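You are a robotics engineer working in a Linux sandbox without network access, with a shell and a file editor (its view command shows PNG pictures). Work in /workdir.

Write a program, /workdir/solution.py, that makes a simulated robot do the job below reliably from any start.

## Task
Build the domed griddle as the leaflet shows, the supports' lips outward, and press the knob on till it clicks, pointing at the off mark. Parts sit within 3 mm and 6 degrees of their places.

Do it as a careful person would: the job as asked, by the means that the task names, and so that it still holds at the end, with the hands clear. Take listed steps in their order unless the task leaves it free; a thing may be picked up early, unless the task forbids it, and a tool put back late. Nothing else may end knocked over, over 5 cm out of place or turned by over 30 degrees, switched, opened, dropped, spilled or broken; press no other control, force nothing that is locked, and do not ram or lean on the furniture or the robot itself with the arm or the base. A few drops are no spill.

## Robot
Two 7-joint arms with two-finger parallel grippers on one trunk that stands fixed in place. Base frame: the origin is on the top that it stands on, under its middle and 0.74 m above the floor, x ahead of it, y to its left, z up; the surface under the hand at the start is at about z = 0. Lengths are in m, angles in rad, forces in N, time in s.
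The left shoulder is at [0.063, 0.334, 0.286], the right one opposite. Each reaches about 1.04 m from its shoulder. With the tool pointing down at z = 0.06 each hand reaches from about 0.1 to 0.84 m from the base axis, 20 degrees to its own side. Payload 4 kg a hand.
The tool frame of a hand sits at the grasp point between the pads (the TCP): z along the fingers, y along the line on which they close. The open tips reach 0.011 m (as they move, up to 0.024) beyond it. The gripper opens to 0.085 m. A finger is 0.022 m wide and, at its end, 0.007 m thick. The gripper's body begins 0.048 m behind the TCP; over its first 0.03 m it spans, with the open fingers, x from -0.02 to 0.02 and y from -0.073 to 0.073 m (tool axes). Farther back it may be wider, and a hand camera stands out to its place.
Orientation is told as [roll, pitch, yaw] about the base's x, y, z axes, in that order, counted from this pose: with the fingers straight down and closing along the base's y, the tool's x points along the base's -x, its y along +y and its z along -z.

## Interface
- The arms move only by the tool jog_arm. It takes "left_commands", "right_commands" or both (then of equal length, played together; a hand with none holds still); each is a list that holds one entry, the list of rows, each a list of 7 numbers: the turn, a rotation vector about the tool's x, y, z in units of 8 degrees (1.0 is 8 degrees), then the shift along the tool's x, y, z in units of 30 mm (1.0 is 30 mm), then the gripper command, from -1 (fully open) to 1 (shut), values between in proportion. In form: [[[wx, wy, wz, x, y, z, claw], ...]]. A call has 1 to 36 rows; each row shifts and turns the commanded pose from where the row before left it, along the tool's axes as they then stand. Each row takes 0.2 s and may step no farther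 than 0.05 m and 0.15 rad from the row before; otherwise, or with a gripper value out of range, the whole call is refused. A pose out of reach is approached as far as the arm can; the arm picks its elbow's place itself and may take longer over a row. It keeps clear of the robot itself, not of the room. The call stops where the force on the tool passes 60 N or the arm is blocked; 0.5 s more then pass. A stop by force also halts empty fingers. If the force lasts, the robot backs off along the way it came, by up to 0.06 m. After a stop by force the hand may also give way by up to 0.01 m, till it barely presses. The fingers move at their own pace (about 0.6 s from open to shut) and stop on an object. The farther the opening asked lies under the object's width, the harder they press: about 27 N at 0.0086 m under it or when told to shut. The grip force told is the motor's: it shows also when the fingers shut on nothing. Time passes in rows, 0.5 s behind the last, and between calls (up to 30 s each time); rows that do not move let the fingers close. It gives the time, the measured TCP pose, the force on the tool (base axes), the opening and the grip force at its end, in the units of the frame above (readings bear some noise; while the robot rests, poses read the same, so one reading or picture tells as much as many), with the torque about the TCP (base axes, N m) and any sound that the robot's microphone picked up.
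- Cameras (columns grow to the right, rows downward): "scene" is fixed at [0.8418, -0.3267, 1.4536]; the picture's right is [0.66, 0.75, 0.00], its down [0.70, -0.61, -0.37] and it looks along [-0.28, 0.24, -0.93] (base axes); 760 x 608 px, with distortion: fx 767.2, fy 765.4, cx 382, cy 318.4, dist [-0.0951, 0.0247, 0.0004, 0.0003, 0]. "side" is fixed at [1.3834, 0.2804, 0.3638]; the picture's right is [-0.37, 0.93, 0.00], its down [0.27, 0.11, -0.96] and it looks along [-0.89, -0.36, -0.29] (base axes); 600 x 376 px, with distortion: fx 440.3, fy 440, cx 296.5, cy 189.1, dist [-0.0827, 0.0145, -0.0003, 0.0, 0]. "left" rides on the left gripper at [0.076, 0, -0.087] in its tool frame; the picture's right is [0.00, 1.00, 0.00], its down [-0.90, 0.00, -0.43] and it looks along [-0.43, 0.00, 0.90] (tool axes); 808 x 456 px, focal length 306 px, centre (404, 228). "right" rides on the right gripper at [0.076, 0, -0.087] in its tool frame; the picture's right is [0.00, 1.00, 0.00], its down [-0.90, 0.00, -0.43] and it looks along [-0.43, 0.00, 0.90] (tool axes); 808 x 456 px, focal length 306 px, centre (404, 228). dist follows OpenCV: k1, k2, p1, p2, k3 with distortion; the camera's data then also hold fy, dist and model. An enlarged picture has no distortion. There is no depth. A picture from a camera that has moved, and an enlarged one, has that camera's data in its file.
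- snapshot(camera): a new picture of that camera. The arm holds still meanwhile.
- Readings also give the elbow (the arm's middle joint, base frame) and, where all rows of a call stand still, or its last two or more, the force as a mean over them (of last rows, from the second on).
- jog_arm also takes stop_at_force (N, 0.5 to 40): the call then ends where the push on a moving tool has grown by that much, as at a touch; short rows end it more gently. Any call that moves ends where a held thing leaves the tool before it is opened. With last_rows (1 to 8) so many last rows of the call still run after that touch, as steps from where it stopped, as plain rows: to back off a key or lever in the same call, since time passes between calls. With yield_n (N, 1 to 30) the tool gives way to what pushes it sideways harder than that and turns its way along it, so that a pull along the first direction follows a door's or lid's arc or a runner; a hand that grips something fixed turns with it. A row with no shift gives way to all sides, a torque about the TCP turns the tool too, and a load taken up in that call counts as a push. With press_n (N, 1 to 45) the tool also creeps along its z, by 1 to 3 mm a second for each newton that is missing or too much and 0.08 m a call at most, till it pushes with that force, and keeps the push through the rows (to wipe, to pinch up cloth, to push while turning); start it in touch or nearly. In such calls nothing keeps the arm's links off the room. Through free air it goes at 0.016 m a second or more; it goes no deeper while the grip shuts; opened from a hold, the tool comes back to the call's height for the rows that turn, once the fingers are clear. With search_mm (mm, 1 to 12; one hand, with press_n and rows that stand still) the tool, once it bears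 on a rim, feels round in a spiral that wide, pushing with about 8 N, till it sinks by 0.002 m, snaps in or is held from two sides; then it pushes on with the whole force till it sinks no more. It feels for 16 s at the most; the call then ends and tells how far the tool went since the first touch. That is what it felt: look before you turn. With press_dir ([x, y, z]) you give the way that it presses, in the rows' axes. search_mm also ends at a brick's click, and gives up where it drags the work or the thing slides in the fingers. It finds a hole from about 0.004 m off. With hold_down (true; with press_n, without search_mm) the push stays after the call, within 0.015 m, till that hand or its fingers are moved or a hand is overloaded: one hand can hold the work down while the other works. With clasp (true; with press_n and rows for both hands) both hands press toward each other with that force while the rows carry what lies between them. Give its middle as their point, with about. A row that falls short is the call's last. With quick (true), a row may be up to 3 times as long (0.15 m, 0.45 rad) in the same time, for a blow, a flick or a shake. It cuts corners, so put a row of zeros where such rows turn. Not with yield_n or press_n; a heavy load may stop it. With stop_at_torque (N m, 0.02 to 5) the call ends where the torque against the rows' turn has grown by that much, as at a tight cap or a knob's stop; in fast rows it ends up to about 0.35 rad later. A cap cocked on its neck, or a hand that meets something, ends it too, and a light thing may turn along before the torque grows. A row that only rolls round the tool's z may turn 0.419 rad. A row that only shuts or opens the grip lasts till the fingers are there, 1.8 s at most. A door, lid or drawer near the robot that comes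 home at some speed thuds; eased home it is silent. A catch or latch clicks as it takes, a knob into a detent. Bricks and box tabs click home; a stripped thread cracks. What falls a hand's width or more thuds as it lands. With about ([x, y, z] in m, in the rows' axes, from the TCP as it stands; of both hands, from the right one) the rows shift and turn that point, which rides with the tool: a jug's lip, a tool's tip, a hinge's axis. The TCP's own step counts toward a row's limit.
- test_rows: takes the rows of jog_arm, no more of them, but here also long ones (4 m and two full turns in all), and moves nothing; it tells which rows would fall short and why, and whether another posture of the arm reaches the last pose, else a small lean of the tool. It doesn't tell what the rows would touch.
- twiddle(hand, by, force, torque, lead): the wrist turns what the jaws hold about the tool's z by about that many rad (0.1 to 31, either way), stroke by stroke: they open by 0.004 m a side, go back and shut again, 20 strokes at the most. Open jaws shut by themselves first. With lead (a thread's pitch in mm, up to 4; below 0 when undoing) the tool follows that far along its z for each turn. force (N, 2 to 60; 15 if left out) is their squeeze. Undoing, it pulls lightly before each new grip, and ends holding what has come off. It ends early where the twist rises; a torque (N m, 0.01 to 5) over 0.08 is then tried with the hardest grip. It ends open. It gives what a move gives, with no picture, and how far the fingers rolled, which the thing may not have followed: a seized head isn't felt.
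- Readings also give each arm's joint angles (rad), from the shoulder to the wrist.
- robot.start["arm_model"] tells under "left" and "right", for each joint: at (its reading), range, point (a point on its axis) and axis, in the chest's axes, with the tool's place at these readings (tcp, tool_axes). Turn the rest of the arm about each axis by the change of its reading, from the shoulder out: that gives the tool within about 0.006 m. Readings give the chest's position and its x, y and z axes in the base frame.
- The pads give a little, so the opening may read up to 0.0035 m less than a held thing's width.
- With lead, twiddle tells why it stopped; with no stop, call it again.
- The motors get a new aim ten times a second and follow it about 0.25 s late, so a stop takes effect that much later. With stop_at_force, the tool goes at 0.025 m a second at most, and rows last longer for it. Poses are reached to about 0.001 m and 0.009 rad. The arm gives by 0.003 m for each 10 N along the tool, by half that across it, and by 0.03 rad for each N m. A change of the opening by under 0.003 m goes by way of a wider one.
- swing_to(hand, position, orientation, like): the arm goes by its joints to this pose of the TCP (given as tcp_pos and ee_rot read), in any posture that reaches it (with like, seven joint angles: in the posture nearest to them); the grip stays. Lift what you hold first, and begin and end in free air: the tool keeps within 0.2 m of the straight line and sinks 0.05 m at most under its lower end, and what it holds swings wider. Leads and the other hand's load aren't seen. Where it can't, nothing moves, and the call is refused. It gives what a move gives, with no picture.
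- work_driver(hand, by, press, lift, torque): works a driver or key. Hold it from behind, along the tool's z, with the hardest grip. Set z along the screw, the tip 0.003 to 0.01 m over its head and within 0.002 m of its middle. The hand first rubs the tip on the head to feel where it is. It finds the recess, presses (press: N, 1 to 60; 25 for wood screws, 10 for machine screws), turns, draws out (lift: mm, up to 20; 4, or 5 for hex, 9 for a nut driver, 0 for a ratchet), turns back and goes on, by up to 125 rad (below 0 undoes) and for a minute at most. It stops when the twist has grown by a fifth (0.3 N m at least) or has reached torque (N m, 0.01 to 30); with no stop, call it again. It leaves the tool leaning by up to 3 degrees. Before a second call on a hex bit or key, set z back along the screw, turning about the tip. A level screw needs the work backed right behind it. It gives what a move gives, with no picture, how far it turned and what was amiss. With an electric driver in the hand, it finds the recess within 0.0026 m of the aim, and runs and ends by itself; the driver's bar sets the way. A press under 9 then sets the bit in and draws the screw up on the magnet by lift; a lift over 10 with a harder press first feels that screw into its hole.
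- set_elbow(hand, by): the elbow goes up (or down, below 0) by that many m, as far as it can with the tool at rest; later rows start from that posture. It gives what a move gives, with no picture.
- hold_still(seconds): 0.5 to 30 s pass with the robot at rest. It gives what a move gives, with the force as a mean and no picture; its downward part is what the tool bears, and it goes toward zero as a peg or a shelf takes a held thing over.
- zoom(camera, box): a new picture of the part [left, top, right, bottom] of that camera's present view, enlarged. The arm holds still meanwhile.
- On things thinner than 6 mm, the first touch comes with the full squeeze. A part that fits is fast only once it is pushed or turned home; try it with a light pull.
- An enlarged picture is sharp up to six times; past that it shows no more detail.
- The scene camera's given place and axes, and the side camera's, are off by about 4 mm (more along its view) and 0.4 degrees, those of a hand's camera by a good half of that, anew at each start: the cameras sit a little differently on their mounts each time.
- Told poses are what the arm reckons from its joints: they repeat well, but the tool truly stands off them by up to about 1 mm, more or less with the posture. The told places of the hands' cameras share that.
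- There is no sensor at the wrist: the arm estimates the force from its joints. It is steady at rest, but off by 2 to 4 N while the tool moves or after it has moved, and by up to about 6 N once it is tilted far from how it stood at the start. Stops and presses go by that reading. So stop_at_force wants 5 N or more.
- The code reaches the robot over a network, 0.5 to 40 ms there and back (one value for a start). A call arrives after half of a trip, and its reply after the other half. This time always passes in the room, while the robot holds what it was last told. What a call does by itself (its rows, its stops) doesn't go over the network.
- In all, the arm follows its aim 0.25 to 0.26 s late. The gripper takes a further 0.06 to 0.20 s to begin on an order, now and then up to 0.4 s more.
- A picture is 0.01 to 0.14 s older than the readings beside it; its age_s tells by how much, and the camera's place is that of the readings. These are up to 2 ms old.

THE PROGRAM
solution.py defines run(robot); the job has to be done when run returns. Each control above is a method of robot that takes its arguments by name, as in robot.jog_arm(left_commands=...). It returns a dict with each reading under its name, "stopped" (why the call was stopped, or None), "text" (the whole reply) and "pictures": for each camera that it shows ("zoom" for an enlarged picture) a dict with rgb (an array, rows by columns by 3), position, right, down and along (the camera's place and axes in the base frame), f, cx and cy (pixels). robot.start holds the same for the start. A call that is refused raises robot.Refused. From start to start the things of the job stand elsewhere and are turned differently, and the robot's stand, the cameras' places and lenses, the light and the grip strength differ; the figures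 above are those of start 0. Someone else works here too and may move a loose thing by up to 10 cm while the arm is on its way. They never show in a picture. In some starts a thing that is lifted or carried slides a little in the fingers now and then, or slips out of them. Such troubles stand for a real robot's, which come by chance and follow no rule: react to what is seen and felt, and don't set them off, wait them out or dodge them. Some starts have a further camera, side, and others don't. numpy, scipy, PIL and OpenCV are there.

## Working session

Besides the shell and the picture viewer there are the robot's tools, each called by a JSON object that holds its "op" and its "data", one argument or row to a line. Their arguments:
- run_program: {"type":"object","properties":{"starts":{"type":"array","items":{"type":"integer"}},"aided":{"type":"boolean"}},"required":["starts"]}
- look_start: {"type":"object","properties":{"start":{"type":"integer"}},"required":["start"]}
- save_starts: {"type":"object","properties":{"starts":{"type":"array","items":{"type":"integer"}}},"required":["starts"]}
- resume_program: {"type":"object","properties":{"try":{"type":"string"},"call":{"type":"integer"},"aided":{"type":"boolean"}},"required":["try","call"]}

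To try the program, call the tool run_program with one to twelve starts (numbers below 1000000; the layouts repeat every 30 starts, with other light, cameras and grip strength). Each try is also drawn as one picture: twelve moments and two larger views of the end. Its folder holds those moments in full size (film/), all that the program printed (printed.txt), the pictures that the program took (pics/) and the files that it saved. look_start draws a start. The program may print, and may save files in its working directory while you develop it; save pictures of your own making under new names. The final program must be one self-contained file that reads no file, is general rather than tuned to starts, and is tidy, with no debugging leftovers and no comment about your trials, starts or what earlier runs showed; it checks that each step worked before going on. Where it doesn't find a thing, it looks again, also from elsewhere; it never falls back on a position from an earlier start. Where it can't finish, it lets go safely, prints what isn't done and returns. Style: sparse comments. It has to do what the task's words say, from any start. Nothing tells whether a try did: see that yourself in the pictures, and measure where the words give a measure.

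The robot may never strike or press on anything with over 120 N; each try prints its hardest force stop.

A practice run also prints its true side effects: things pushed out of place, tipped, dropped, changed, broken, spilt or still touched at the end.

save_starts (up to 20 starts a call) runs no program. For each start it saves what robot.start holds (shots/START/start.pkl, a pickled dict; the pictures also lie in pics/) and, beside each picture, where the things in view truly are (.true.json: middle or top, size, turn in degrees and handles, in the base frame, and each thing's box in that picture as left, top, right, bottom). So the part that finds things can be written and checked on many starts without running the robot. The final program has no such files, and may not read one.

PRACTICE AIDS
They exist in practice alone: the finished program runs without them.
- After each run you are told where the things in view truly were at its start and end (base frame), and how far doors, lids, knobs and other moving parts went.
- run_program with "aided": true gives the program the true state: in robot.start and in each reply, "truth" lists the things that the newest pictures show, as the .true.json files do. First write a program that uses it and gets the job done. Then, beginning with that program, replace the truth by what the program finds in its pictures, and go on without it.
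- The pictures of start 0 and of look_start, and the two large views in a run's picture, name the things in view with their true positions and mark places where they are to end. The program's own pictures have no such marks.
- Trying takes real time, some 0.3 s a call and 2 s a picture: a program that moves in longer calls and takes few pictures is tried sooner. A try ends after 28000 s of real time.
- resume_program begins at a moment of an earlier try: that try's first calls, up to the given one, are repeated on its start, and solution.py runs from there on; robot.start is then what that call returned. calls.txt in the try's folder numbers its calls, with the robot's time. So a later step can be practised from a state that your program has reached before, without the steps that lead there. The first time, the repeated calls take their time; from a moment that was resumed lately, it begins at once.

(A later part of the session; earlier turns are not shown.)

```bash
cd /workdir && cat src/e_find.py src/f_arm.py src/g_room.py
```

```text
# ---------------------------------------------------------------- finding things by colour

# Mean and spread of red over green, blue over green and brightness (logarithms), counted from the table's.
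COLOURS = {
    "blue": ((0.0, 0.0, -0.1), (0.06, 0.06, 0.45)),
    "pale": ((0.17, -0.16, 0.1), (0.06, 0.07, 0.3)),
    "dark": ((0.18, -0.16, -1.0), (0.08, 0.09, 0.3)),
    "red": ((0.9, -0.15, -0.9), (0.25, 0.12, 0.4)),
    "brass": ((0.4, -1.05, -0.35), (0.12, 0.25, 0.45)),
    "wood": ((0.42, -0.48, -0.2), (0.08, 0.1, 0.35)),
}


def tints(rgb):
    red, green, blue = cv2.split(np.log(cv2.GaussianBlur(rgb, (3, 3), 0).astype("f4") + 8))
    return cv2.merge([red - green, blue - green, green])


def table_tint(view):
    """The table's tint in a wide picture, or None if too little of it shows."""
    seen = tints(view.rgb)[::3, ::3][view.clear[::3, ::3] > 0]
    seen = seen[seen[:, 2] > np.percentile(seen[:, 2], 90) - 0.9]
    blue = seen[:, 1] - seen[:, 0]
    low, high = np.percentile(blue, [8, 96])
    return np.median(seen[blue > high - 0.13], 0) if high - low > 0.25 else None


def sort_colours(view, table):
    """Gives each pixel a vote from -1 to 1 for each colour."""
    tint = tints(view.rgb) - table
    odds = [1 / (1 + (((tint - np.float32(mean)) / np.float32(spread)) ** 2).sum(-1) / 6) ** 4
            for mean, spread in COLOURS.values()]
    total = sum(odds) + 1e-12
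    view.colours = {name: 2 * p / total - 1 for name, p in zip(COLOURS, odds)}


def votes(views, colour, points):
    """The views' joint vote for that colour at the points; 0 where none sees them."""
    total, weights = 0, 0.03
    for view in views:
        pixels = view.project(points)
        weight = view.holds(pixels) * sample(view.clear, pixels) * unit(view.eye - points)[..., 2].clip(0) ** 3
        total, weights = total + weight * sample(view.colours[colour], pixels), weights + weight
    return np.float32(total / weights)


def patch(xs, ys, z, counts=(5, 5)):
    return corners(np.linspace(*xs, counts[0]), np.linspace(*ys, counts[1]), [z])


def border(half, z, count=8):
    return np.vstack([patch((-half[0], half[0]), (-half[1], half[1]), z, c) for c in ((count, 2), (2, count))])


def round_probes(colour, inner, outer, z):
    return [(colour, 0.55, circle(inner, z, 12)), (colour, -0.3, circle(outer, z, 16)),
            ("blue", 0.15, circle(outer, z, 16))]


# For each kind: the turn after which it looks the same, and level patches as (colour, weight, points).
PROBES = {
    "table": (PI, [("blue", 0.25, border(TABLE_HALF - 0.012, 0, 16)), ("blue", 0.15, border(TABLE_HALF - 0.06, 0)),
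                   ("blue", -0.3, border(TABLE_HALF + 0.012, 0, 16)), ("blue", -0.3, border(TABLE_HALF + 0.06, 0))]),
    "leaflet": (2 * PI, [("pale", 0.25, patch((-0.2, 0.2), (-0.088, -0.088), 0.018, (12, 1))),
                         ("blue", -0.25, patch((-0.2, 0.2), (-0.06, -0.06), 0.066, (12, 1))),
                         ("blue", -0.15, patch((-0.2, 0.2), (-0.02, -0.02), 0.135, (12, 1))),
                         ("blue", 0.15, patch((-0.2, 0.2), (-0.115, -0.115), 0, (12, 1))),
                         ("blue", 0.2, patch((-0.225, 0.225), (-0.095, -0.06), 0.03, (2, 4)))]),
    "base": (2 * PI, [("pale", 0.3, patch((-0.104, 0.104), (-0.062, 0.128), PLATE, (6, 6))),
                      ("dark", 0.25, patch((-0.09, 0.09), (-0.126, -0.086), PLATE, (8, 3))),
                      ("dark", 0.15, np.array([apply(T, 0.008 * X) for T in SOCKETS]) + 0.05 * Z),
                      ("blue", 0.3, border(PLATE_HALF + 0.022, 0.02))]),
    "dome": (PI, [("dark", 0.45, circle(0.085, 0.025, 16)), ("blue", 0.25, circle(0.122, 0.005, 16)),
                  ("wood", 0.3, patch((-0.13, 0.13), (-0.026, 0.026), 0.025, (2, 5)))]),
    "rack": (PI, [("wood", 0.65, patch((-0.072, 0.072), (-0.01, 0.01), 0.016, (10, 2))),
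                  ("wood", -0.35, border((0.092, 0.03), 0.016))]),
    "body": (0, round_probes("pale", 0.021, 0.04, 0.028)),
    "ring": (0, round_probes("brass", 0.021, 0.038, 0.02)),
    "cap": (0, round_probes("dark", 0.021, 0.038, 0.015)),
    "knob": (0, round_probes("dark", 0.009, 0.026, 0.017)),
    "support": (0, [("red", 1.0, circle(0.004, 0.025, 8))]),
}


def scan(kind, views, centre, half, cell, allowed=None, count=1):
    """The likeliest poses of a thing in a square round centre, as (score, pose), the best first."""
    period, probes = PROBES[kind]
    size = max(np.linalg.norm(points[:, :2], axis=1).max() for _, _, points in probes)
    pad, n = int(size / cell) + 2, 2 * int(half / cell) + 1
    steps = (np.arange(n + 2 * pad) - n // 2 - pad) * cell
    grid = np.stack(np.meshgrid(centre[0] + steps, centre[1] + steps, [0]), -1)[:, :, 0]
    maps = {}
    for colour, _, points in probes:
        if (colour, points[0, 2]) not in maps:
            maps[colour, points[0, 2]] = votes(views, colour, grid + points[0, 2] * Z)
    grid = grid[pad:-pad, pad:-pad]
    best, best_yaw = np.full((n, n), -1, "f4"), np.zeros((n, n))
    for yaw in np.linspace(0, period, int(period * size / cell / 1.5) + 1, endpoint=False):
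        score = np.zeros((n, n), "f4")
        for colour, weight, points in probes:
            image = maps[colour, points[0, 2]]
            cells = np.round(points @ turn(-yaw * Z) / cell).astype(int) + pad
            score += weight / len(points) * sum(image[j:j + n, i:i + n] for i, j, _ in cells)
        if allowed:
            score[~allowed(grid, yaw)] = -1
        best_yaw[score > best] = yaw
        best = np.maximum(best, score)
    best = cv2.GaussianBlur(best, (3, 3), 0.6)
    found = []
    for _ in range(count):
        at = np.unravel_index(best.argmax(), best.shape)
        found.append((float(best[at]), frame(grid[at], yaw=best_yaw[at])))
        best[np.linalg.norm(grid - grid[at], axis=-1) < max(size, 0.032)] = -1
    return found


# ---------------------------------------------------------------- small parts from close by

PAINT = {"body": "pale", "ring": "brass", "cap": "dark", "knob": "dark", "support": "red"}
LEVEL = (0.004, 0.004, 0.0003, 0.002, 0.002, 0.03)
RESTING = (0.003, 0.003, 0.0004, 0.01, 0.01, 0.2)
SEATED = (0.002, 0.002, 0.0004, 0.03, 0.03, 0.1)
HELD = (0.003, 0.003, 0.003, 0.02, 0.02, 0.02)
LEANING = (0.003, 0.003, 0.004, 0.2, 0.2, 0.2)
# The ways in which each part can lie, as turns in degrees.
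ROLLS = {
    "body": (0 * X, 90 * X, 180 * X, 56 * X),
    "ring": (0 * X, 90 * X, 180 * X),
    "cap": (0 * X, 90 * X, 180 * X),
    "knob": (0 * X, 90 * X, 180 * X),
    "support": (0 * X, 90 * X, -90 * X, 90 * Y, -90 * Y),
}
# The turns in which a disc, or a support, can lean on something.
LEANS = (tuple(angle * X for angle in (20, 40, 70, 110, 140, 160)),
         tuple(angle * axis for angle in (25, 50, 70, 110, 130) for axis in (X, -X, Y, -Y)))


class Sighting(SimpleNamespace):
    """A pose, with the shares of colour and of edges that speak for it."""

    def __bool__(self):
        return bool(self.edges > 0.35 and self.colour > -0.65 and max(self.colour, 0) + 2.5 * self.edges > 1.4)


def rests(kind, at, roll, step):
    """The part, rolled, lying on a level with its middle over the point; turned round in steps of degrees."""
    shape, R = SHAPES[kind], turn(np.radians(roll))
    middle = shape.middle * [kind != "body", 1, 1]
    lying = frame(np.r_[-(R @ middle)[:2], -(shape.vertices @ R[2]).min()], R)
    return [frame(at, yaw=np.radians(yaw)) @ lying for yaw in range(0, 360, step)]


class Matcher:
    """Lays a part's outline and edges over a shrunk view, to see where they agree with it."""

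    def __init__(self, kind, view, at, within):
        self.kind, self.shape, self.view = kind, SHAPES[kind], view
        self.shrink = max(1, round(view.scale(at) / 1300))
        self.scale = view.scale(at) / self.shrink
        self.pad = round((within + 0.1) * self.scale)
        small = [cv2.resize(image, None, fx=1 / self.shrink, fy=1 / self.shrink, interpolation=cv2.INTER_AREA)
                 for image in (view.colours[PAINT[kind]] * view.clear, view.smooth(0.5 + 0.5 * self.shrink))]
        dx, dy = (cv2.Sobel(small[1], -1, *order, scale=1 / 8) for order in ((1, 0), (0, 1)))
        power = (dx**2 + dy**2).sum(-1)
        self.vote, self.lines = np.pad(small[0], self.pad), []
        for angle in np.arange(8) * PI / 8:
            across = ((dx * np.float32(np.cos(angle)) + dy * np.float32(np.sin(angle))) ** 2).sum(-1)
            lines = (across / (power + 1e-9)) ** 4 * power / (power + 0.025**2)
            self.lines.append(np.pad(cv2.GaussianBlur(lines, (0, 0), 0.8), self.pad))

    def slide(self, T, within):
        """The best place for the pose within that distance on its level: score, colour share, pose."""
        view, shape, reach = self.view, self.shape, round(within * self.scale)
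        pixels = (view.project(apply(T, shape.vertices)) + 0.5) / self.shrink - 0.5
        low, high = np.int32(pixels.min(0)) - 4, np.int32(pixels.max(0)) + 5
        (left, top), (right, bottom) = low + self.pad - reach, high + self.pad + reach
        _, pixels, normals = edge_samples(shape, T, view)
        if min(left, top) < 0 or right > self.vote.shape[1] or bottom > self.vote.shape[0] or len(pixels) < 25:
            return -1.0, 0.0, T
        stamp = view.draw(np.zeros((high - low)[::-1], "f4"), [apply(T, s) for s in shape.solids], 1, self.shrink, low)
        rim = cv2.dilate(stamp, np.ones((5, 5))) - stamp
        colour = cv2.matchTemplate(self.vote[top:bottom, left:right], stamp - 0.4 * rim, cv2.TM_CCORR) - 0.4 * rim.sum()
        cells = np.round((pixels + 0.5) / self.shrink - 0.5).astype(int) + self.pad - reach
        ways = np.round(np.arctan2(normals[:, 1], normals[:, 0]) * 8 / PI).astype(int) % 8
        n = 2 * reach + 1
        edges = sum(self.lines[k][j:j + n, i:i + n] for (i, j), k in zip(cells, ways))
        size = (shape.radius * self.scale) ** 2
        score = (edges - 0.25 * len(cells)) / len(shape.points) + (0.5 if self.kind == "support" else 0.06) * colour / size
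        j, i = np.unravel_index(score.argmax(), score.shape)
        middle = apply(T, shape.middle)
        moved = view.on_level(view.project(middle) + np.array([i - reach, j - reach]) * self.shrink, middle[2])
        return score[j, i], colour[j, i] / stamp.sum(), shifted(T, moved - middle)


def pointer_vote(view, T):
    """From -1 to 1: whether a knob's pointer shows brighter than the rest of its top; 0 if that is turned away."""
    if unit(view.eye - T[:3, 3]) @ T[:3, 2] < 0.3:
        return 0
    stripe = patch((0, 0), (0.004, 0.012), 0.021, (1, 5))
    light, dark = (sample(view.smooth(1), view.project(apply(T, stripe * [1, side, 1]))).mean() for side in (1, -1))
    return np.clip((light - dark) / 0.3 - 1, -1, 1)


def identify(kind, views, poses, within, spread=RESTING, intrusion=lambda T: 0):
    """The best of the poses, each slid over the last view and then fitted to all of them.

    intrusion(T) tells how deep the part would be in other things.
    """
    shape, tried, best = SHAPES[kind], [], Sighting(score=-9, colour=0, edges=0, pose=poses[0])
    matchers = [Matcher(kind, view, apply(poses[0], shape.middle), within) for view in views]

    def score(T):
        marked = sum(pointer_vote(view, T) for view in views) if kind == "knob" else 0
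        return sum(matcher.slide(T, 0.001)[0] for matcher in matchers) + 0.02 * (T[2, 2] > 0.9) + 0.05 * marked

    for _, _, T in sorted((matchers[-1].slide(T, within) for T in poses), key=lambda f: -f[0] - 0.02 * f[2][2, 2]):
        fresh = len(tried) < (7 if kind == "support" else 4) and all(apart(T, U)[1] > 0.5 for U in tried)
        if fresh and intrusion(T) < 0.003 + spread[2]:
            tried.append(T)
            T = fit_pose(shape, matchers[-1].slide(T, 0.003)[2], views, spread, COARSE[2:])[0]
            if kind in ("body", "knob"):
                spun = [U for yaw in np.radians(range(0, 360, 5)) if intrusion(U := T @ frame(yaw=yaw)) < 0.003]
                T = max(spun, key=lambda U: matchers[-1].slide(U, 0)[0], default=T)
            T, share = fit_pose(shape, T, views, spread, FINE)
            if score(T) > best.score and intrusion(T) < 0.003:
                best = Sighting(score=score(T), colour=matchers[-1].slide(T, 0)[1], edges=share, pose=T)
    return best


# ---------------------------------------------------------------- arms


def spin(axis, angles):
    """Rotations about y (axis 1) or z (axis 2) for an array of angles."""
    R = np.zeros((*np.shape(angles), 3, 3))
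    a, b = (2, 0) if axis == 1 else (0, 1)
    R[..., axis, axis] = 1
    R[..., a, a] = R[..., b, b] = np.cos(angles)
    R[..., b, a] = np.sin(angles)
    R[..., a, b] = -R[..., b, a]
    return R


class Arm:
    """Kinematics of one arm; joint angles come as rows of seven."""

    AXES = (2, 1, 2, 1, 2, 1, 2)
    FLANGE = np.diag([-1.0, -1.0, 1.0])

    def __init__(self, model, chest):
        T, points, signs = frame(chest), [], []
        for point, axis, at in zip(np.array(model["point"]), np.array(model["axis"]), model["at"]):
            points.append(apply(T, point))
            signs.append(np.sign((T[:3, :3] @ axis).sum()))
            R = turn(-at * unit(axis))
            T = T @ frame(point - R @ point, R)
        points = np.array(points + [apply(T, model["tcp"])])
        self.sign, self.foot, self.steps = np.array(signs), points[0], np.diff(points, axis=0)
        self.low, self.high = np.array(model["range"]).T
        self.shoulder = np.r_[points[0, :2], points[1, 2]]
        self.upper, self.fore, self.hand = np.diff(points[[1, 3, 5, 7], 2])
        self.shunned = []

    def chain(self, q):
        """The joints' places and axes, and the tool's pose."""
        angles = np.atleast_2d(q) * self.sign
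        R, p, places, axes = np.eye(3), np.tile(self.foot, (len(angles), 1)), [], []
        for i, axis in enumerate(self.AXES):
            R = R @ spin(axis, angles[:, i])
            places.append(p)
            axes.append(R[:, :, axis] * self.sign[i])
            p = p + R @ self.steps[i]
        T = np.tile(np.eye(4), (len(angles), 1, 1))
        T[:, :3, :3], T[:, :3, 3] = R @ self.FLANGE, p
        return np.stack(places, 1), np.stack(axes, 1), T

    def tool(self, q):
        return self.chain(q)[2][0]

    def slack(self, q):
        return np.minimum(q - self.low, self.high - q).min(-1)

    def solve(self, q, T, rounds=5):
        """The postures nearest to q that bring the tool to the poses T, and whether they do."""
        for left in range(rounds, -1, -1):
            places, axes, now = self.chain(q)
            twist = Rotation.from_matrix(T[:, :3, :3] @ now[:, :3, :3].transpose(0, 2, 1)).as_rotvec()
            miss = np.c_[T[:, :3, 3] - now[:, :3, 3], 0.3 * twist]
            if left:
                J = np.concatenate([np.cross(axes, now[:, None, :3, 3] - places), 0.3 * axes], 2)
                gain = np.linalg.solve(J.transpose(0, 2, 1) @ J + 1e-4 * np.eye(6), miss[..., None])
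                q = q + (J @ gain)[..., 0].clip(-0.4, 0.4)
        return q, (np.linalg.norm(miss, axis=1) < 0.0005) & (self.slack(q) > 0.05)

    def postures(self, T, swivels=(0, 0.35, -0.35, 0.75, -0.75, 1.15, -1.15)):
        """Elbow-up postures for the poses T; returns them with the index of the pose that each reaches."""
        index, swivel, flip = np.array(list(itertools.product(range(len(T)), swivels, (0, 1)))).T
        index = index.astype(int)
        reach = T[index, :3, 3] - self.hand * T[index, :3, 2] - self.shoulder
        span, ahead = np.linalg.norm(reach, axis=1), unit(reach)
        bend = np.arccos(((span**2 - self.upper**2 - self.fore**2) / (2 * self.upper * self.fore)).clip(-1, 1))
        lift = np.arctan2(self.fore * np.sin(bend), self.upper + self.fore * np.cos(bend))[:, None]
        up = unit(Z - ahead[:, 2:] * ahead)
        out = np.cos(swivel)[:, None] * up + np.sin(swivel)[:, None] * np.cross(ahead, up)
        upper = np.cos(lift) * ahead + np.sin(lift) * out
        back = (upper[:, :2] * ahead[:, :2]).sum(1) < 0
        a1 = np.arctan2(upper[:, 1], upper[:, 0]) + PI * back
        a2 = np.arccos(upper[:, 2]) * np.where(back, -1, 1)
        R = spin(2, a1) @ spin(1, a2)
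        fore = ((reach - self.upper * upper)[:, None] @ R)[:, 0]
        a3 = np.arctan2(fore[:, 1], fore[:, 0])
        M = (R @ spin(2, a3) @ spin(1, bend)).transpose(0, 2, 1) @ T[index, :3, :3] @ self.FLANGE
        a5 = np.arctan2(M[:, 1, 2], M[:, 0, 2]) + PI * flip
        a6 = np.arccos(M[:, 2, 2].clip(-1, 1)) * (1 - 2 * flip)
        a7 = np.arctan2(M[:, 2, 1], -M[:, 2, 0]) + PI * flip
        q = wrap(np.c_[a1, a2, a3, bend, a5, a6, a7]) * self.sign
        keep = (self.slack(q) > 0) & (np.abs(q[:, 4]) < 2.0)
        if not keep.any():
            return q[keep], index[keep]
        q, reached = self.solve(q[keep], T[index[keep]], 4)
        return q[reached], index[keep][reached]

    def strain(self, q):
        """How awkward a posture is: twisted links, joints near their ends, a stretched elbow, or like a failed one."""
        cramped = (0.35 - np.minimum(q - self.low, self.high - q)).clip(0).sum(-1)
        failed = sum(np.exp(-((q - p) ** 2).sum(-1)) for p in self.shunned)
        return 0.25 * q[..., 2] ** 2 + 0.15 * q[..., 4] ** 2 + 3 * cramped + 2 * (0.6 - q[..., 3]).clip(0) + 1.5 * failed

    def balls(self, places):
        """Centres and radii of balls that cover the links from the shoulder to the wrist."""
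        runs = ((1, 3, 7, 0.058), (3, 5, 6, 0.055), (5, 6, 3, 0.048))
        centres = [places[:, a] + (places[:, b] - places[:, a]) * k / n for a, b, n, _ in runs for k in range(n)]
        return np.stack(centres, 1), np.array([r for _, _, n, r in runs for _ in range(n)])


# ---------------------------------------------------------------- the room, and ways through it

FLOOR, CEILING = 0.07, 0.25
LEVERS = np.array([0.8, 0.8, 0.5, 0.6, 0.3, 0.3, 0.1])
BERTHS = {"base": 0.0012, "leaflet": 0.005, "trunk": 0.005, "column": 0.006, "rack": 0.0025}


class Thing:
    def __init__(self, kind, pose):
        self.kind, self.pose, self.shape = kind, pose, SHAPES[kind]
        self.seat, self.trail = None, []
        self.rough, self.studied = kind in PAINT, False

    @property
    def middle(self):
        return apply(self.pose, self.shape.middle)

    @property
    def top(self):
        return apply(self.pose, self.shape.vertices)[:, 2].max()

    @property
    def berth(self):
        return BERTHS.get(self.kind, 0.003 if self.seat is None else 0.0015)

    def distance(self, points):
        return self.shape.distance(apply(inv(self.pose), points))


def spacing(one, other):
    """The least distance between two sets of balls, for each row of them."""
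    (a, ra), (b, rb) = [(centres[..., radii > 0.003, :], radii[radii > 0.003]) for centres, radii in (one, other)]
    squares = (a**2).sum(-1)[..., None] + (b**2).sum(-1)[..., None, :] - 2 * a @ np.swapaxes(b, -1, -2)
    return (np.sqrt(squares.clip(0)) - ra[:, None] - rb).min((-1, -2))


def other(hand):
    return HANDS[hand == "left"]


class Room:
    """What is known of the surroundings. Leeway is distance over berth: under 1 is too close."""

    def __init__(self, rig):
        self.rig, self.arms, self.table, self.walls = rig, rig.arms, None, []
        self.columns = {hand: Thing("column", frame(arm.shoulder * [1, 1, 0])) for hand, arm in self.arms.items()}
        self.things = [Thing("trunk", frame()), *self.columns.values()]
        self.random = np.random.default_rng(0)

    def all(self, kind):
        return [thing for thing in self.things if thing.kind == kind]

    def loose(self, *kinds):
        return [thing for thing in self.things if thing.kind in kinds and thing.seat is None]

    def free_seats(self, kind):
        return [seat for seat in SEATS[kind] if not any(thing.seat is seat for thing in self.things)]

    def one(self, kind):
        return next(iter(self.all(kind)), None)

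    def set_walls(self):
        """A wall backs the table behind the leaflet; others may stand a little off its ends."""
        leaflet = self.one("leaflet")
        back = np.sign(apply(inv(self.table), leaflet.middle)[1] if leaflet else -inv(self.table)[1, 3])
        for way, distance in ((back * Y, TABLE_HALF[1] + 0.015), (X, TABLE_HALF[0] + 0.15), (-X, TABLE_HALF[0] + 0.15)):
            way = self.table[:3, :3] @ way
            self.walls.append((way, way @ self.table[:3, 3] + distance))

    def inland(self, points):
        """How far inside the table's edge the points are."""
        return (TABLE_HALF - np.abs(apply(inv(self.table), points)[..., :2])).min(-1)

    def leeway(self, centres, radii, skip=()):
        radii = np.broadcast_to(radii, centres.shape[:-1])
        ratio = ((centres[..., 2] - radii) / 0.0012).clip(max=6)
        for way, distance in self.walls:
            ratio = np.minimum(ratio, (distance - centres @ way - radii) / 0.015)
        for thing in self.things:
            if thing not in skip:
                local, shape = apply(inv(thing.pose), centres), thing.shape
                near = (np.abs(local - shape.middle) - shape.half).max(-1) < radii + 6 * thing.berth
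                ratio[near] = np.minimum(ratio[near], (shape.distance(local[near]) - radii[near]) / thing.berth)
        return ratio.min(-1)

    def hand_leeway(self, tools, gap, skip=(), margin=0.0):
        centres, radii = hand_balls(gap)
        return self.leeway(apply_each(tools, centres), radii + margin, skip)

    def link_leeway(self, hand, q, margin=0.0):
        """The leeway of the arm's links, and of the whole arm from the other one when that stands upright."""
        centres, radii = self.balls(hand, q)
        upright = self.arms[other(hand)].shoulder + np.outer([0, 0.06, 0.12, 0.18], Z), np.full(4, 0.058)
        return np.min([self.leeway(centres[:, 2:9], radii[2:9] + margin, [self.columns[hand]]),
                       self.leeway(centres[:, 9:16], radii[9:16] + margin + 0.005),
                       spacing((centres, radii), upright) / 0.04], 0)

    def balls(self, hand, q=None, gap=None):
        """Balls that cover the arm, its hand and what that holds."""
        arm = self.arms[hand]
        places, _, tools = arm.chain(self.rig.joints(hand) if q is None else q)
        (links, link_radii), (centres, radii) = arm.balls(places), hand_balls(gap or self.rig.gap(hand))
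        load = self.rig.held[hand]
        if load:
            tips = load.thing.shape.vertices[(load.thing.shape.vertices @ BALL.T).argmax(0)]
            centres, radii = np.vstack([centres, apply(load.grip, tips)]), np.r_[radii, np.full(len(tips), 0.0035)]
        return np.concatenate([links, apply_each(tools, centres)], 1), np.r_[link_radii, radii]

    def arms_apart(self, hand, q):
        """The distance from this arm in the postures q to the other one as it stands."""
        return spacing(self.balls(hand, q), self.balls(other(hand)))

    def travel_leeway(self, hand, q):
        """The leeway with the wider margins for swinging; a load is to stay low and over the table."""
        centres, radii = self.balls(hand, q)
        ratios = [self.leeway(centres[:, 2:9], radii[2:9] + 0.01, [self.columns[hand]]),
                  self.leeway(centres[:, 9:], radii[9:] + 0.012),
                  1 + ((centres[..., 2] - radii).min(1) - FLOOR) / 0.01,
                  spacing((centres, radii), self.balls(other(hand))) / 0.035]
        if self.rig.held[hand]:
            ratios += [self.inland(centres[:, -1]) / 0.08, 1 + (CEILING - centres[:, -1, 2]) / 0.05]
        return np.min(ratios, 0)

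    def route(self, hand, goal):
        """Postures, joined by straight lines of the joints, that lead to goal; None if there is no way."""
        arm, start = self.arms[hand], self.rig.joints(hand)
        ends = self.travel_leeway(hand, np.array([start, goal])).clip(max=1) - 0.15

        def free(a, b):
            steps = np.linspace(a, b, int(np.abs(b - a) @ LEVERS / 0.02) + 3)
            for q in (steps[::6], steps):
                need = np.minimum(*(end + 8 * np.abs(q - p) @ LEVERS for end, p in zip(ends, (start, goal))))
                if (self.travel_leeway(hand, q) < need.clip(max=0.85)).any():
                    return False
            return True

        def length(a, b):
            return np.abs(a - b).max(-1) + np.abs(a - b) @ LEVERS

        def extended(tree, q):
            paths = tree[:1] + sorted(tree[1:], key=lambda path: length(path[-1], q))[:1]
            return next((path + [q] for path in paths if free(path[-1], q)), None)

        if ends[1] < 0.35:
            return None
        if free(start, goal):
            return [goal]
        trees = [[start]], [[goal]]
        for wide in (0.15, 0.3, 0.45, 0.6, 0.8, 1.0):
            via = start + self.random.uniform(0, 1, (400, 1)) * (goal - start) + self.random.normal(0, wide, (400, 7))
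            for end in (start, goal):
                lifted = np.array([raised(arm.tool(end), h) for h in (0.05, 0.1, 0.2, 0.3)])
                via = np.vstack([via, arm.solve(np.tile(end, (4, 1)), lifted, 8)[0]])
            via = via[(arm.slack(via) > 0.1) & (via[:, 3] > 0.3) & (np.abs(via[:, 5]) > 0.15)]
            via = via[self.travel_leeway(hand, via) > 1]
            for q in via[np.argsort(length(start, via) + length(via, goal))[:40]]:
                there, back = (extended(tree, q) for tree in trees)
                if there and back:
                    return there[1:] + back[-2::-1]
                for tree, path in zip(trees, (there, back)):
                    tree += [path] if path else []
        return None

    def parking(self, hand, way, stay):
        """A posture that keeps this arm away from the other one's postures, most of all from those in stay."""
        arm, now = self.arms[hand], self.rig.joints(hand)
        grid = itertools.product(np.linspace(-1.6, 1.6, 13), (-0.7, -0.35, 0, 0.35), [0], (0.6, 1.0, 1.4, 1.8), [0],
                                 (1.0, 1.5, 1.85), [np.clip(now[6] * arm.sign[6], -2.6, 2.6)])
        q = np.array(list(grid)) * arm.sign
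        centres, radii = self.balls(hand, q)
        leeway = np.minimum(self.link_leeway(hand, q), self.leeway(centres[:, 16:], radii[16:] + 0.03))
        passing, staying = (np.clip([spacing((centres, radii), self.balls(other(hand), p)) for p in postures], -0.03, 0.15)
                            for postures in (way, stay))
        cost = (arm.strain(q) + 0.3 * np.abs(q - now).max(1) + 2 / leeway.clip(0.1) + centres[..., 2].max(1)
                - 10 * passing.mean(0) - 15 * staying.min(0))
        return q[np.argmin(cost + 100 * (leeway < 1.2))]

    def lookouts(self, hand, point, distance):
        """Postures from which the hand's camera sees the point, with their costs."""
        arm = self.arms[hand]
        aim = CAMERA_AT + distance * CAMERA_AXES @ unit(np.array([0, -0.1, 1]))
        tilts = np.repeat([0, 0.3, -0.3, 0.6, -0.6, 0.9], 18)
        tools = np.array([frame(point, yaw=k * PI / 9) @ frame(axes=TOOL_DOWN @ turn(Y * tilt)) @ frame(-aim)
                          for k, tilt in enumerate(tilts)])
        around = point + circle(0.025, 0.005, 4)
        tall = [thing for thing in self.things if thing.kind in ("trunk", "column", "leaflet")]
        hidden = np.array([sum(t.shape.hides(apply(inv(t.pose), eye), apply(inv(t.pose), around)).sum() for t in tall)
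                           for eye in apply_each(tools, CAMERA_AT[None])[:, 0]])
        q, index = arm.postures(tools)
        centres, radii = self.balls(hand, q)
        leeway = np.minimum(self.link_leeway(hand, q, 0.01), self.leeway(centres[:, 16:], radii[16:] + 0.012))
        keep = (leeway > 1) & ((centres[..., 2] - radii).min(1) > FLOOR)
        cost = (arm.strain(q) + 2 / leeway.clip(0.1) + 2 * tilts[index] ** 2 + hidden[index]
                + 0.15 * np.abs(q - self.rig.joints(hand)).max(1))
        order = np.argsort(cost[keep])
        return q[keep][order], cost[keep][order]
```

```bash
cd /workdir && cat src/h_grips.py src/i_dome.py src/j_rig.py src/k_worker.py
```

```text
# ---------------------------------------------------------------- gripping the small parts

# Widths across the part's y and x, height of the grip's middle, how far the tips go past it, their lowest place.
GRIPS = {
    "body": (0.0518, 0.0518, 0.024, 0.005, 0.018),
    "ring": (0.0554, 0.0554, 0.0155, 0.006, 0.003),
    "cap": (0.0556, 0.0556, 0.0125, 0.0035, 0.004),
    "knob": (0.033, 0.033, 0.011, 0.006, 0.004),
    "support": (0.0132, 0.0218, 0.03, 0.007, 0.0145),
}
# A support can also be pinched end to end, beside its lip or on it: the widths and the grips' middles.
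ENDWAYS = ((0.0407, np.array([-0.003, 0, 0.02035])), (0.0517, np.array([0.0078, 0, 0.02585])))
# The lean (degrees) at which an overturned part is set down: the discs then tip upright, the knob lies on its side.
TIPPED = {"body": 70, "ring": 72, "cap": 76, "knob": 90, "support": 90}


def pinches(kind, tight):
    """Ways to pinch a part: a turn that brings y onto the closing line, the width and the grip's middle."""
    across_y, across_x, height = GRIPS[kind][:3]
    heights, step = ([height, 0.017, 0.037][:1 + 2 * tight], 90) if kind == "support" else ([height], 15)
    ways = [(turn(Z * np.radians(yaw)), across_x if yaw % 180 else across_y, h * Z)
            for yaw in range(0, 360, step) for h in heights]
    if tight and kind == "support":
        ways += [(turn(X * side * PI / 2), width, middle) for side in (1, -1) for width, middle in ENDWAYS]
    return ways


def grips(thing, goal, tight=False):
    """Poses of the tool on the part that suit both its place and the goal; in a tight spot also poorer ones."""
    bite, lowest = GRIPS[thing.kind][3:]
    offsets = corners(np.linspace(-0.009, 0.009, 19), [0], np.arange(bite, -0.001, -0.0005))
    aims = corners((0, -0.008, 0.008), [0], (bite, 0.002)) if tight else [bite * Z]
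    misses = 100 * np.linalg.norm((offsets[:, None] - aims) * [0.5, 0, 1], axis=2)
    ups, found = np.array([thing.pose[2, :3], goal[2, :3]]), []
    grounds = np.where(ups[:, 2] > 0.9, lowest, (thing.shape.vertices @ ups.T).min(0) + 0.002)
    grounds = np.maximum(grounds, [0.002 - thing.pose[2, 3], 0.002 - goal[2, 3]])
    for (R, width, middle), tilt in itertools.product(pinches(thing.kind, tight), range(-180, 180, 10)):
        axes = R @ turn(Y * np.radians(tilt)) @ TOOL_DOWN
        leans, slants = np.arccos((-ups @ axes[:, 2]).clip(-1, 1)), np.abs(ups @ axes[:, :2])
        if leans.max() > 1.25 or slants[:, 1].max() > 0.6:
            continue
        tips = middle + offsets @ axes.T
        clear = (tips @ ups.T - slants @ [0.011, width / 2] >= grounds).all(1)
        centres, radii = hand_balls(width + 0.003)
        for k in set(np.where(clear[:, None], misses, np.inf).argmin(0)) if clear.any() else ():
            tool = frame(tips[k] - tip_of(width) * axes[:, 2], axes)
            if (thing.shape.distance(apply(tool, centres)) - radii).min() > 0.001:
                cost = (leans**2).sum() + 3 * slants[:, 1].sum() + misses[k, 0]
                found.append(Plan(tool=tool, width=width, opening=width + (0.008 if tight else 0.013), cost=cost))
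    return found


def backed_off(tools, height):
    """The tool poses lifted straight, and from there up and back till the TCP is that high."""
    near = raised(tools, 0.03)
    way = Z - tools[..., :3, 2]
    return near, shifted(near, way / way[..., 2:] * (height - near[..., 2:3, 3]).clip(0.02))


def approaches(room, hand, tools, gap, height, skip, least=1.0):
    """For each tool pose: the cost of going there from above, and the posture to start from."""
    arm, cost, start = room.arms[hand], np.full(len(tools), np.inf), np.zeros((len(tools), 7))
    near, far = backed_off(tools, height)
    leeway = np.min([room.hand_leeway(T, gap, skip) for T in (tools, (tools + near) / 2, near, (near + far) / 2)]
                    + [room.hand_leeway(far, gap, skip, 0.01)], 0)
    fits = np.flatnonzero(leeway > least)
    q, index = arm.postures(tools[fits]) if len(fits) else ([], [])
    if len(q):
        index = fits[index]
        above, reached = arm.solve(q, far[index], 6)
        links = np.minimum(room.link_leeway(hand, q), room.link_leeway(hand, above, 0.007))
        total = (np.maximum(arm.strain(q), arm.strain(above)) + 2 / links.clip(0.1) + 2 / leeway[index]
                 + 0.1 * np.abs(above - room.rig.joints(hand)).max(1))
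        for k in np.argsort(-total):
            if reached[k] and links[k] > least and above[k, 3] > 0.3:
                cost[index[k]], start[index[k]] = total[k], above[k]
    return cost, start


def beneath(room, thing):
    """The part itself and those that it is to lie on."""
    return [thing] + [t for t in room.things if thing.kind in ROUND and t.seat is not None]


def turns_of(kind, place):
    """The poses in which a part of that kind fills the place."""
    step = 15 if kind in ROUND else 180 if kind == "dome" else 360
    return [place @ frame(yaw=yaw) for yaw in np.radians(range(0, 360, step))]


def picks(room, thing, pose, options, hands, least=1.0):
    """Those of the grips that one of the hands can take on the part in that pose, the best first."""
    found = []
    for hand, opening in itertools.product(hands, {grip.opening for grip in options}):
        group = [grip for grip in options if grip.opening == opening]
        costs, starts = approaches(room, hand, pose @ [grip.tool for grip in group], opening, 0.115, [thing], least)
        found += [Plan(**{**vars(grip), "cost": grip.cost + cost}, thing=thing, hand=hand, start=start)
                  for grip, cost, start in zip(group, costs, starts) if np.isfinite(cost)]
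    return sorted(found, key=lambda pick: pick.cost)


def plan_move(room, thing, goals, hands=HANDS, least=1.0):
    """The best hand and grip for taking a part from where it is to one of the goals (all leaning alike), or None."""
    best, skip = None, beneath(room, thing)
    options = grips(thing, goals[0], least < 1) if goals else []
    for pick in picks(room, thing, thing.pose, options, hands, least)[:80]:
        if best and pick.cost + 0.7 > best.cost:
            break
        costs, _ = approaches(room, pick.hand, np.array(goals) @ pick.tool, pick.width + 0.008, 0.15, skip)
        pick.cost, pick.goal = pick.cost + costs.min(), goals[costs.argmin()]
        if pick.cost < (best.cost if best else np.inf):
            best = pick
    return best


def open_spots(room, thing):
    """Three points on the table with room round them, the handiest first."""
    points = corners(np.arange(0.15, 0.8, 0.025), np.arange(-0.8, 0.8, 0.025), [0])
    clear = np.min([t.distance(points + 0.012 * Z) for t in room.things if t is not thing] + [room.inland(points)], 0)
    reach = np.linalg.norm(points[:, None] - [arm.shoulder for arm in room.arms.values()], axis=2).min(1)
    cost = (sum(0.4 * np.linalg.norm(points - t.middle, axis=1) for t in (thing, room.one("base")))
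            + sum(np.linalg.norm(points - place, axis=1) < 0.1 for place in thing.trail)
            + np.abs(reach - 0.55) - 5 * clear.clip(max=0.11))
    spots = []
    for k in np.argsort(cost):
        if len(spots) < 3 and clear[k] > 0.06 and all(np.linalg.norm(points[k] - spot) > 0.12 for spot in spots):
            spots.append(points[k])
    return spots


def resting_places(room, thing, roll):
    """Poses in open spots for the part rolled that way; a lying one is to be easy to stand up from them."""
    places = [T for spot in open_spots(room, thing) for T in rests(thing.kind, spot, roll, 45)]
    if not places or abs(places[0][2, 2]) > 0.2:
        return places
    options = sorted(grips(Thing(thing.kind, places[0]), frame()), key=lambda grip: grip.cost)[:4]
    costs = [min((pick.cost for pick in picks(room, thing, T, options, HANDS)), default=99) for T in places]
    return [T for T, cost in zip(places, costs) if cost < min(costs) + 1.5]


def plan_aside(room, thing, hands=HANDS):
    """A move to an open spot of the table that leaves the part as near to upright as one grip can."""
    sides = circle(TIPPED[thing.kind], 0, 4 if thing.kind == "support" else 12) if thing.pose[2, 2] < -0.5 else []
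    as_it_is = [np.degrees(turn_vector(thing.pose[:3, :3]))]
    for rolls, least in (([0 * X], 1), (sides, 1), (as_it_is, 1), (as_it_is, 0.55), (as_it_is, 0.25)):
        plans = [plan_move(room, thing, resting_places(room, thing, roll), hands, least) for roll in rolls]
        if any(plans):
            return min(filter(None, plans), key=lambda plan: plan.cost)
    return None


# ---------------------------------------------------------------- gripping the dome

CARRY = 0.115


def handle_grips(side):
    """Poses of the tool on one handle, pinching its ends or its middle, each with the opening to come with."""
    found = []
    for yaw, tilt in itertools.product(range(0, 360, 90), range(-60, 61, 15)):
        axes = turn(Z * np.radians(yaw)) @ turn(Y * np.radians(tilt)) @ TOOL_DOWN
        width, opening = (0.018, 0.032) if yaw % 180 else (0.068, 0.085)
        tool = frame(HANDLE * [side, 1, 1] + (0.011 - tip_of(width)) * axes[:, 2], axes)
        centres, radii = hand_balls(opening)
        if (SHAPES["dome"].distance(apply(tool, centres)) - radii).min() > 0.003:
            found.append(Plan(tool=tool, width=width, opening=opening, cost=np.radians(tilt) ** 2))
    return found


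def follow(room, hand, dome, side, path):
    """The ways, the best first, in which this hand can hold that handle along the dome's path."""
    arm, options = room.arms[hand], handle_grips(side)
    tools = np.array([grip.tool for grip in options])
    near, far = backed_off(path[0] @ tools, path[0][2, 3] + 0.12)
    stages = np.array([far, near, *(T @ tools for T in path), *backed_off(path[-1] @ tools, path[-1][2, 3] + 0.1)])
    spare = np.array([room.hand_leeway(stages[:, k], grip.opening, [dome]).min() for k, grip in enumerate(options)])
    q, index = arm.postures(far)
    track, strain, leeway = [], 0, spare[index]
    for T in stages if len(q) else ():
        q, reached = arm.solve(q, T[index], 4)
        track.append(q)
        strain = np.maximum(strain, arm.strain(q))
        leeway = np.minimum(leeway, room.link_leeway(hand, q) * (reached & (q[:, 3] > 0.3) & (arm.slack(q) > 0.12)))
    ways = [Plan(**{**vars(options[i]), "cost": options[i].cost + strain[k] + 3 / leeway[k]}, track=np.array(track)[:, k])
            for k, i in enumerate(index) if leeway[k] > 1]
    return sorted(ways, key=lambda way: way.cost)


def plan_carry(room, dome, start, goals):
    """The best pair of grips for carrying the dome from start to one of the goals, or None."""
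    best = None
    for goal, side in itertools.product(goals, (1, -1)):
        height = max(CARRY, start[2, 3] + 0.04)
        lifted, above = raised(start, height - start[2, 3]), raised(goal, height - goal[2, 3])
        aloft = np.array([lifted] + line(lifted, above, 0.05, 0.2))
        path = [start, *line(start, lifted)[:-1], *aloft, goal]
        if room.leeway(apply_each(aloft, dome.shape.points[::8]), 0.005, [dome]).min() < 1:
            continue
        lefts = follow(room, "left", dome, side, path)[:40]
        rights = follow(room, "right", dome, -side, path)[:40] if lefts else []
        for hand, way in [("left", way) for way in lefts] + [("right", way) for way in rights]:
            way.balls = room.balls(hand, way.track[::2], way.opening)
        for left, right in sorted(itertools.product(lefts, rights), key=lambda pair: pair[0].cost + pair[1].cost)[:300]:
            cost = left.cost + right.cost + 0.2 * apart(start, goal)[1]
            if best and cost > best.cost:
                break
            room_between = spacing(left.balls, right.balls).min()
            cost += 25 * max(0, 0.1 - room_between)
            if room_between > 0.04 and (not best or cost < best.cost):
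                best = Plan(grips={"left": left, "right": right}, path=[lifted, above], goal=goal, cost=cost)
    return best


def plan_drag(room, dome, goals):
    """How one hand can slide the dome to where two can carry it from, or None."""
    shoulders = np.array([room.arms[hand].shoulder for hand in HANDS])

    def stretch(T):
        handles = apply(T, [HANDLE, HANDLE * [-1, 1, 1]])
        return min(np.linalg.norm(h - shoulders, axis=1).max() for h in (handles, handles[::-1]))

    steps = np.linspace(-0.2, 0.2, 11)
    places = [shifted(dome.pose @ frame(yaw=a), by) for by in corners(steps, steps, [0]) for a in np.radians(range(-90, 91, 15))]
    places.sort(key=lambda T: max(stretch(T), 0.7) + np.dot(apart(T, dome.pose), (0.25, 0.02))
                + 0.03 * min(apart(T, goal)[1] for goal in goals))
    tried = []
    for T in places:
        path = [dome.pose] + line(dome.pose, T, 0.03, 0.15)
        if len(tried) > 15 or room.inland(T[:3, 3]) < 0.11 or any(np.dot(apart(T, U), (1, 0.15)) < 0.07 for U in tried):
            continue
        leeway = room.leeway(apply_each(raised(np.array(path), 0.012), dome.shape.points[::4]), 0.004, [dome])
        if leeway.min() < min(leeway[0], 4):
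            continue
        tried.append(T)
        if plan_carry(room, dome, T, goals):
            ways = [(way.cost + 2 * (way.width < 0.03), hand, way)
                    for hand in HANDS for side in (1, -1) for way in follow(room, hand, dome, side, path)]
            if ways:
                cost, hand, way = min(ways, key=lambda w: w[0])
                return Plan(grips={hand: way}, path=[raised(dome.pose, 0.003), raised(T, 0.003)], goal=T, cost=cost)
    return None
# ---------------------------------------------------------------- the robot


class Rig:
    """The robot's controls and cameras, spoken to in poses."""

    def __init__(self, robot):
        self.robot, self.state = robot, robot.start
        self.arms = {hand: Arm(self.state["arm_model"][hand], self.state["chest position"]) for hand in HANDS}
        self.lenses = {hand: View(self.state["pictures"][hand]) for hand in HANDS}
        self.claws, self.held = dict.fromkeys(HANDS, -1.0), dict.fromkeys(HANDS)
        self.aims = {hand: self.tool(hand) for hand in HANDS}
        self.fixes, self.tints, self.heard = {}, {}, ""

    def tool(self, hand):
        axes = Rotation.from_euler("xyz", self.state[hand + "_ee_rot"]).as_matrix() @ TOOL_DOWN
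        return frame(self.state[hand + "_tcp_pos"], axes)

    def joints(self, hand):
        return np.array(self.state[hand + "_joint angles"], float)

    def gap(self, hand):
        return float(np.clip(self.state[hand + "_finger_gap"], 0, 0.085))

    def loads(self):
        return {hand: load for hand, load in self.held.items() if load}

    def call(self, control, **arguments):
        """Works a control; returns why it stopped, if it did."""
        try:
            self.state = getattr(self.robot, control)(**arguments)
        except self.robot.Refused as refusal:
            raise Refusal(f"{control} was refused: {refusal}") from None
        self.heard += str(self.state.get("heard", ""))
        for hand, load in self.loads().items():
            if self.gap(hand) < 0.0025:
                self.held[hand], self.aims = None, {hand: self.tool(hand) for hand in HANDS}
                raise Slip(f"the {load.thing.kind} slipped out of the fingers", self.tool(hand)[:3, 3])
        return self.state["stopped"]

    def commands(self, paths):
        rows = {}
        for hand, poses in paths.items():
            steps = [inv(A) @ B for A, B in zip([self.aims[hand], *poses], poses)]
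            rows[hand] = [np.r_[np.degrees(turn_vector(S[:3, :3])) / 8, S[:3, 3] / 0.03, self.claws[hand]] for S in steps]
        return {hand + "_commands": [np.array(rows[hand]).tolist()] for hand in rows}

    def reaches(self, paths):
        return "fall short" not in self.robot.test_rows(**self.commands(paths))["text"]

    def jog(self, paths, **options):
        """Takes each hand through its poses, one a row; returns why it stopped, if it did."""
        for first in range(0, len(next(iter(paths.values()))), 36):
            chunks = {hand: poses[first:first + 36] for hand, poses in paths.items()}
            stopped = self.call("jog_arm", **self.commands(chunks), **options)
            for hand, poses in chunks.items():
                distance, angle = apart(poses[-1], self.tool(hand))
                astray = stopped or "press_n" in options or distance > 0.004 or angle > 0.03
                self.aims[hand] = self.tool(hand) if astray else poses[-1]
            if stopped:
                return stopped
        return None

    def move_together(self, ways, stride=0.04, rest=0, **options):
        """Takes each hand along straight lines through its poses, all in step."""
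        paths = {hand: [self.aims[hand]] for hand in ways}
        for goals in zip(*ways.values()):
            count = max(len(line(path[-1], goal, stride)) for path, goal in zip(paths.values(), goals))
            for path, goal in zip(paths.values(), goals):
                path += [between(path[-1], goal, (k + 1) / count) for k in range(count)]
        return self.jog({hand: path[1:] + path[-1:] * rest for hand, path in paths.items()}, **options)

    def move(self, hand, *poses, **options):
        return self.move_together({hand: poses}, **options)

    def press(self, hand, force, **options):
        self.jog({hand: [self.aims[hand]] * 6}, press_n=force, press_dir=(-self.tool(hand)[2, :3]).tolist(), **options)

    def settle(self, hand, T):
        """Brings the tool onto T, and corrects the aim where the arm stays off it."""
        for _ in range(3):
            if self.move(hand, T, stride=0.01, rest=2):
                raise Trouble("the hand met something")
            distance, angle = apart(self.tool(hand), T)
            if distance < 0.0006 and angle < 0.012:
                return
            self.aims[hand] = between(T, self.tool(hand), 0.7)

    def fingers(self, gaps):
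        """Opens each hand to its gap; 0 shuts it."""
        self.claws.update({hand: float(np.clip(1 - gap / 0.0425, -1, 1)) for hand, gap in gaps.items()})
        if self.move_together({hand: () for hand in gaps}, rest=1):
            self.move_together({hand: () for hand in gaps}, rest=1)

    def swing(self, hand, goal):
        """Goes to a posture along the straight line of the joints, in legs short enough to stay on it."""
        arm, start = self.arms[hand], self.joints(hand)
        way = arm.chain(np.linspace(start, goal, 12))[2][:, :3, 3]
        bulge = np.linalg.norm(way - np.linspace(way[0], way[-1], 12), axis=1).max()
        if bulge > 0.14 or way[:, 2].min() < min(way[0, 2], way[-1, 2]) - 0.03:
            self.swing(hand, (start + goal) / 2)
            self.swing(hand, goal)
        elif np.abs(goal - start).max() > 0.01:
            T = arm.tool(goal)
            stopped = self.call("swing_to", hand=hand, position=T[:3, 3].tolist(), like=goal.tolist(),
                                orientation=Rotation.from_matrix(T[:3, :3] @ TOOL_DOWN).as_euler("xyz").tolist())
            self.aims[hand] = self.tool(hand)
            if stopped:
                arm.shunned.append(goal)
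                raise Trouble(stopped)

    def view(self, camera, picture, wide=True):
        """The picture as a view, with the arms blanked out and the colours sorted."""
        view = View(picture, self.fixes.get(camera), self.tool(camera) if camera in HANDS else None)
        solids = []
        for hand, arm in self.arms.items():
            centres, radii = arm.balls(arm.chain(self.joints(hand))[0])
            solids += [c + 1.15 * r * BALL for c, r in zip(centres[0], radii)]
            if hand == camera:
                solids += [apply(view.tool, s) for s in hand_outline(self.gap(hand))]
            else:
                centres, radii = hand_balls(self.gap(hand))
                solids += [c + (r + 0.012) * BALL for c, r in zip(apply(self.tool(hand), centres), radii)]
        view.draw(view.clear, solids, 0)
        tint = table_tint(view) if wide else None
        if tint is not None:
            self.tints[camera] = tint
        if camera in self.tints:
            sort_colours(view, self.tints[camera])
        else:
            view.colours = dict.fromkeys(COLOURS, np.zeros(view.clear.shape, "f4"))
        return view

    def snapshot(self, camera):
        return self.view(camera, self.robot.snapshot(camera=camera)["pictures"][camera])

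    def zoom(self, hand, points, margin):
        """An enlarged view that takes in the points with that margin (m) round them."""
        lens = self.lenses[hand]
        lens.pose = self.tool(hand) @ frame(CAMERA_AT, CAMERA_AXES) @ self.fixes.get(hand, np.eye(4))
        pixels = lens.project(np.vstack([points + margin * way for way in BALL]))
        low, high = pixels.min(0), pixels.max(0)
        size = lens.size * np.clip(((high - low) / lens.size).max(), 1 / 6, 1)
        corner = np.clip((low + high - size) / 2, 0, lens.size - size)
        box = [int(v) for v in (*corner, *(corner + size))]
        return self.view(hand, self.robot.zoom(camera=hand, box=box)["pictures"]["zoom"], wide=False)


# ---------------------------------------------------------------- getting about


class Mover:
    """Moves the arms about the room."""

    def __init__(self, robot):
        self.rig = Rig(robot)
        self.room = Room(self.rig)

    def travel(self, hand, goal):
        """Takes the arm to a posture; False if there is no way."""
        rig, arm = self.rig, self.rig.arms[hand]
        for _ in range(4):
            route = self.room.route(hand, goal)
            if route is None:
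                break
            try:
                for q in route:
                    rig.swing(hand, q)
                    if q is not goal and np.abs(np.subtract(*arm.chain([q, rig.joints(hand)])[0])).max() > 0.02:
                        break
                else:
                    return True
            except Refusal:
                break
        arm.shunned.append(goal)
        return False

    def park(self, hand, way, stay):
        """Takes the arm out of the other one's postures: those on its way, and most of all those of its stay."""
        for _ in range(3):
            goal = self.room.parking(hand, way, stay)
            if np.abs(goal - self.rig.joints(hand)).max() < 0.2 or self.travel(hand, goal):
                return True
        return False

    def reach(self, hand, goal, *later):
        """Like travel, with the other arm making way, also for the postures that are to follow."""
        room, idle, stay = self.room, other(hand), np.array([goal, *later])
        way = np.linspace(self.rig.joints(hand), goal, 6)
        if room.arms_apart(hand, way[1:]).min() < 0.06 or room.arms_apart(hand, stay).min() < 0.1:
            if not self.park(idle, way, stay) and not self.rig.held[hand]:
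                self.park(hand, *[self.rig.joints(idle)[None]] * 2)
                self.park(idle, np.linspace(self.rig.joints(hand), goal, 6), stay)
        return self.travel(hand, goal)

    def go(self, hand, goal, *later):
        if not self.reach(hand, goal, *later):
            raise Trouble(f"the {hand} arm has no free way")

    def visit(self, point, distance, hands=HANDS, unlike=()):
        """Brings a hand's camera to bear on the point, from another side than the given views; returns that hand."""
        options = []
        for hand in hands:
            q, cost = self.room.lookouts(hand, point, distance)
            axes = self.rig.arms[hand].chain(q)[2][:, :3, 0]
            cost = cost + sum(2 * (axes @ view.tool[:3, 0] - 0.1).clip(0) for view in unlike)
            options += [(c, hand, posture) for c, posture in zip(cost, q)]
        for _, hand, q in sorted(options, key=lambda option: option[0])[:40:10]:
            if self.reach(hand, q):
                return hand
        raise Trouble("a place can't be looked at")
```

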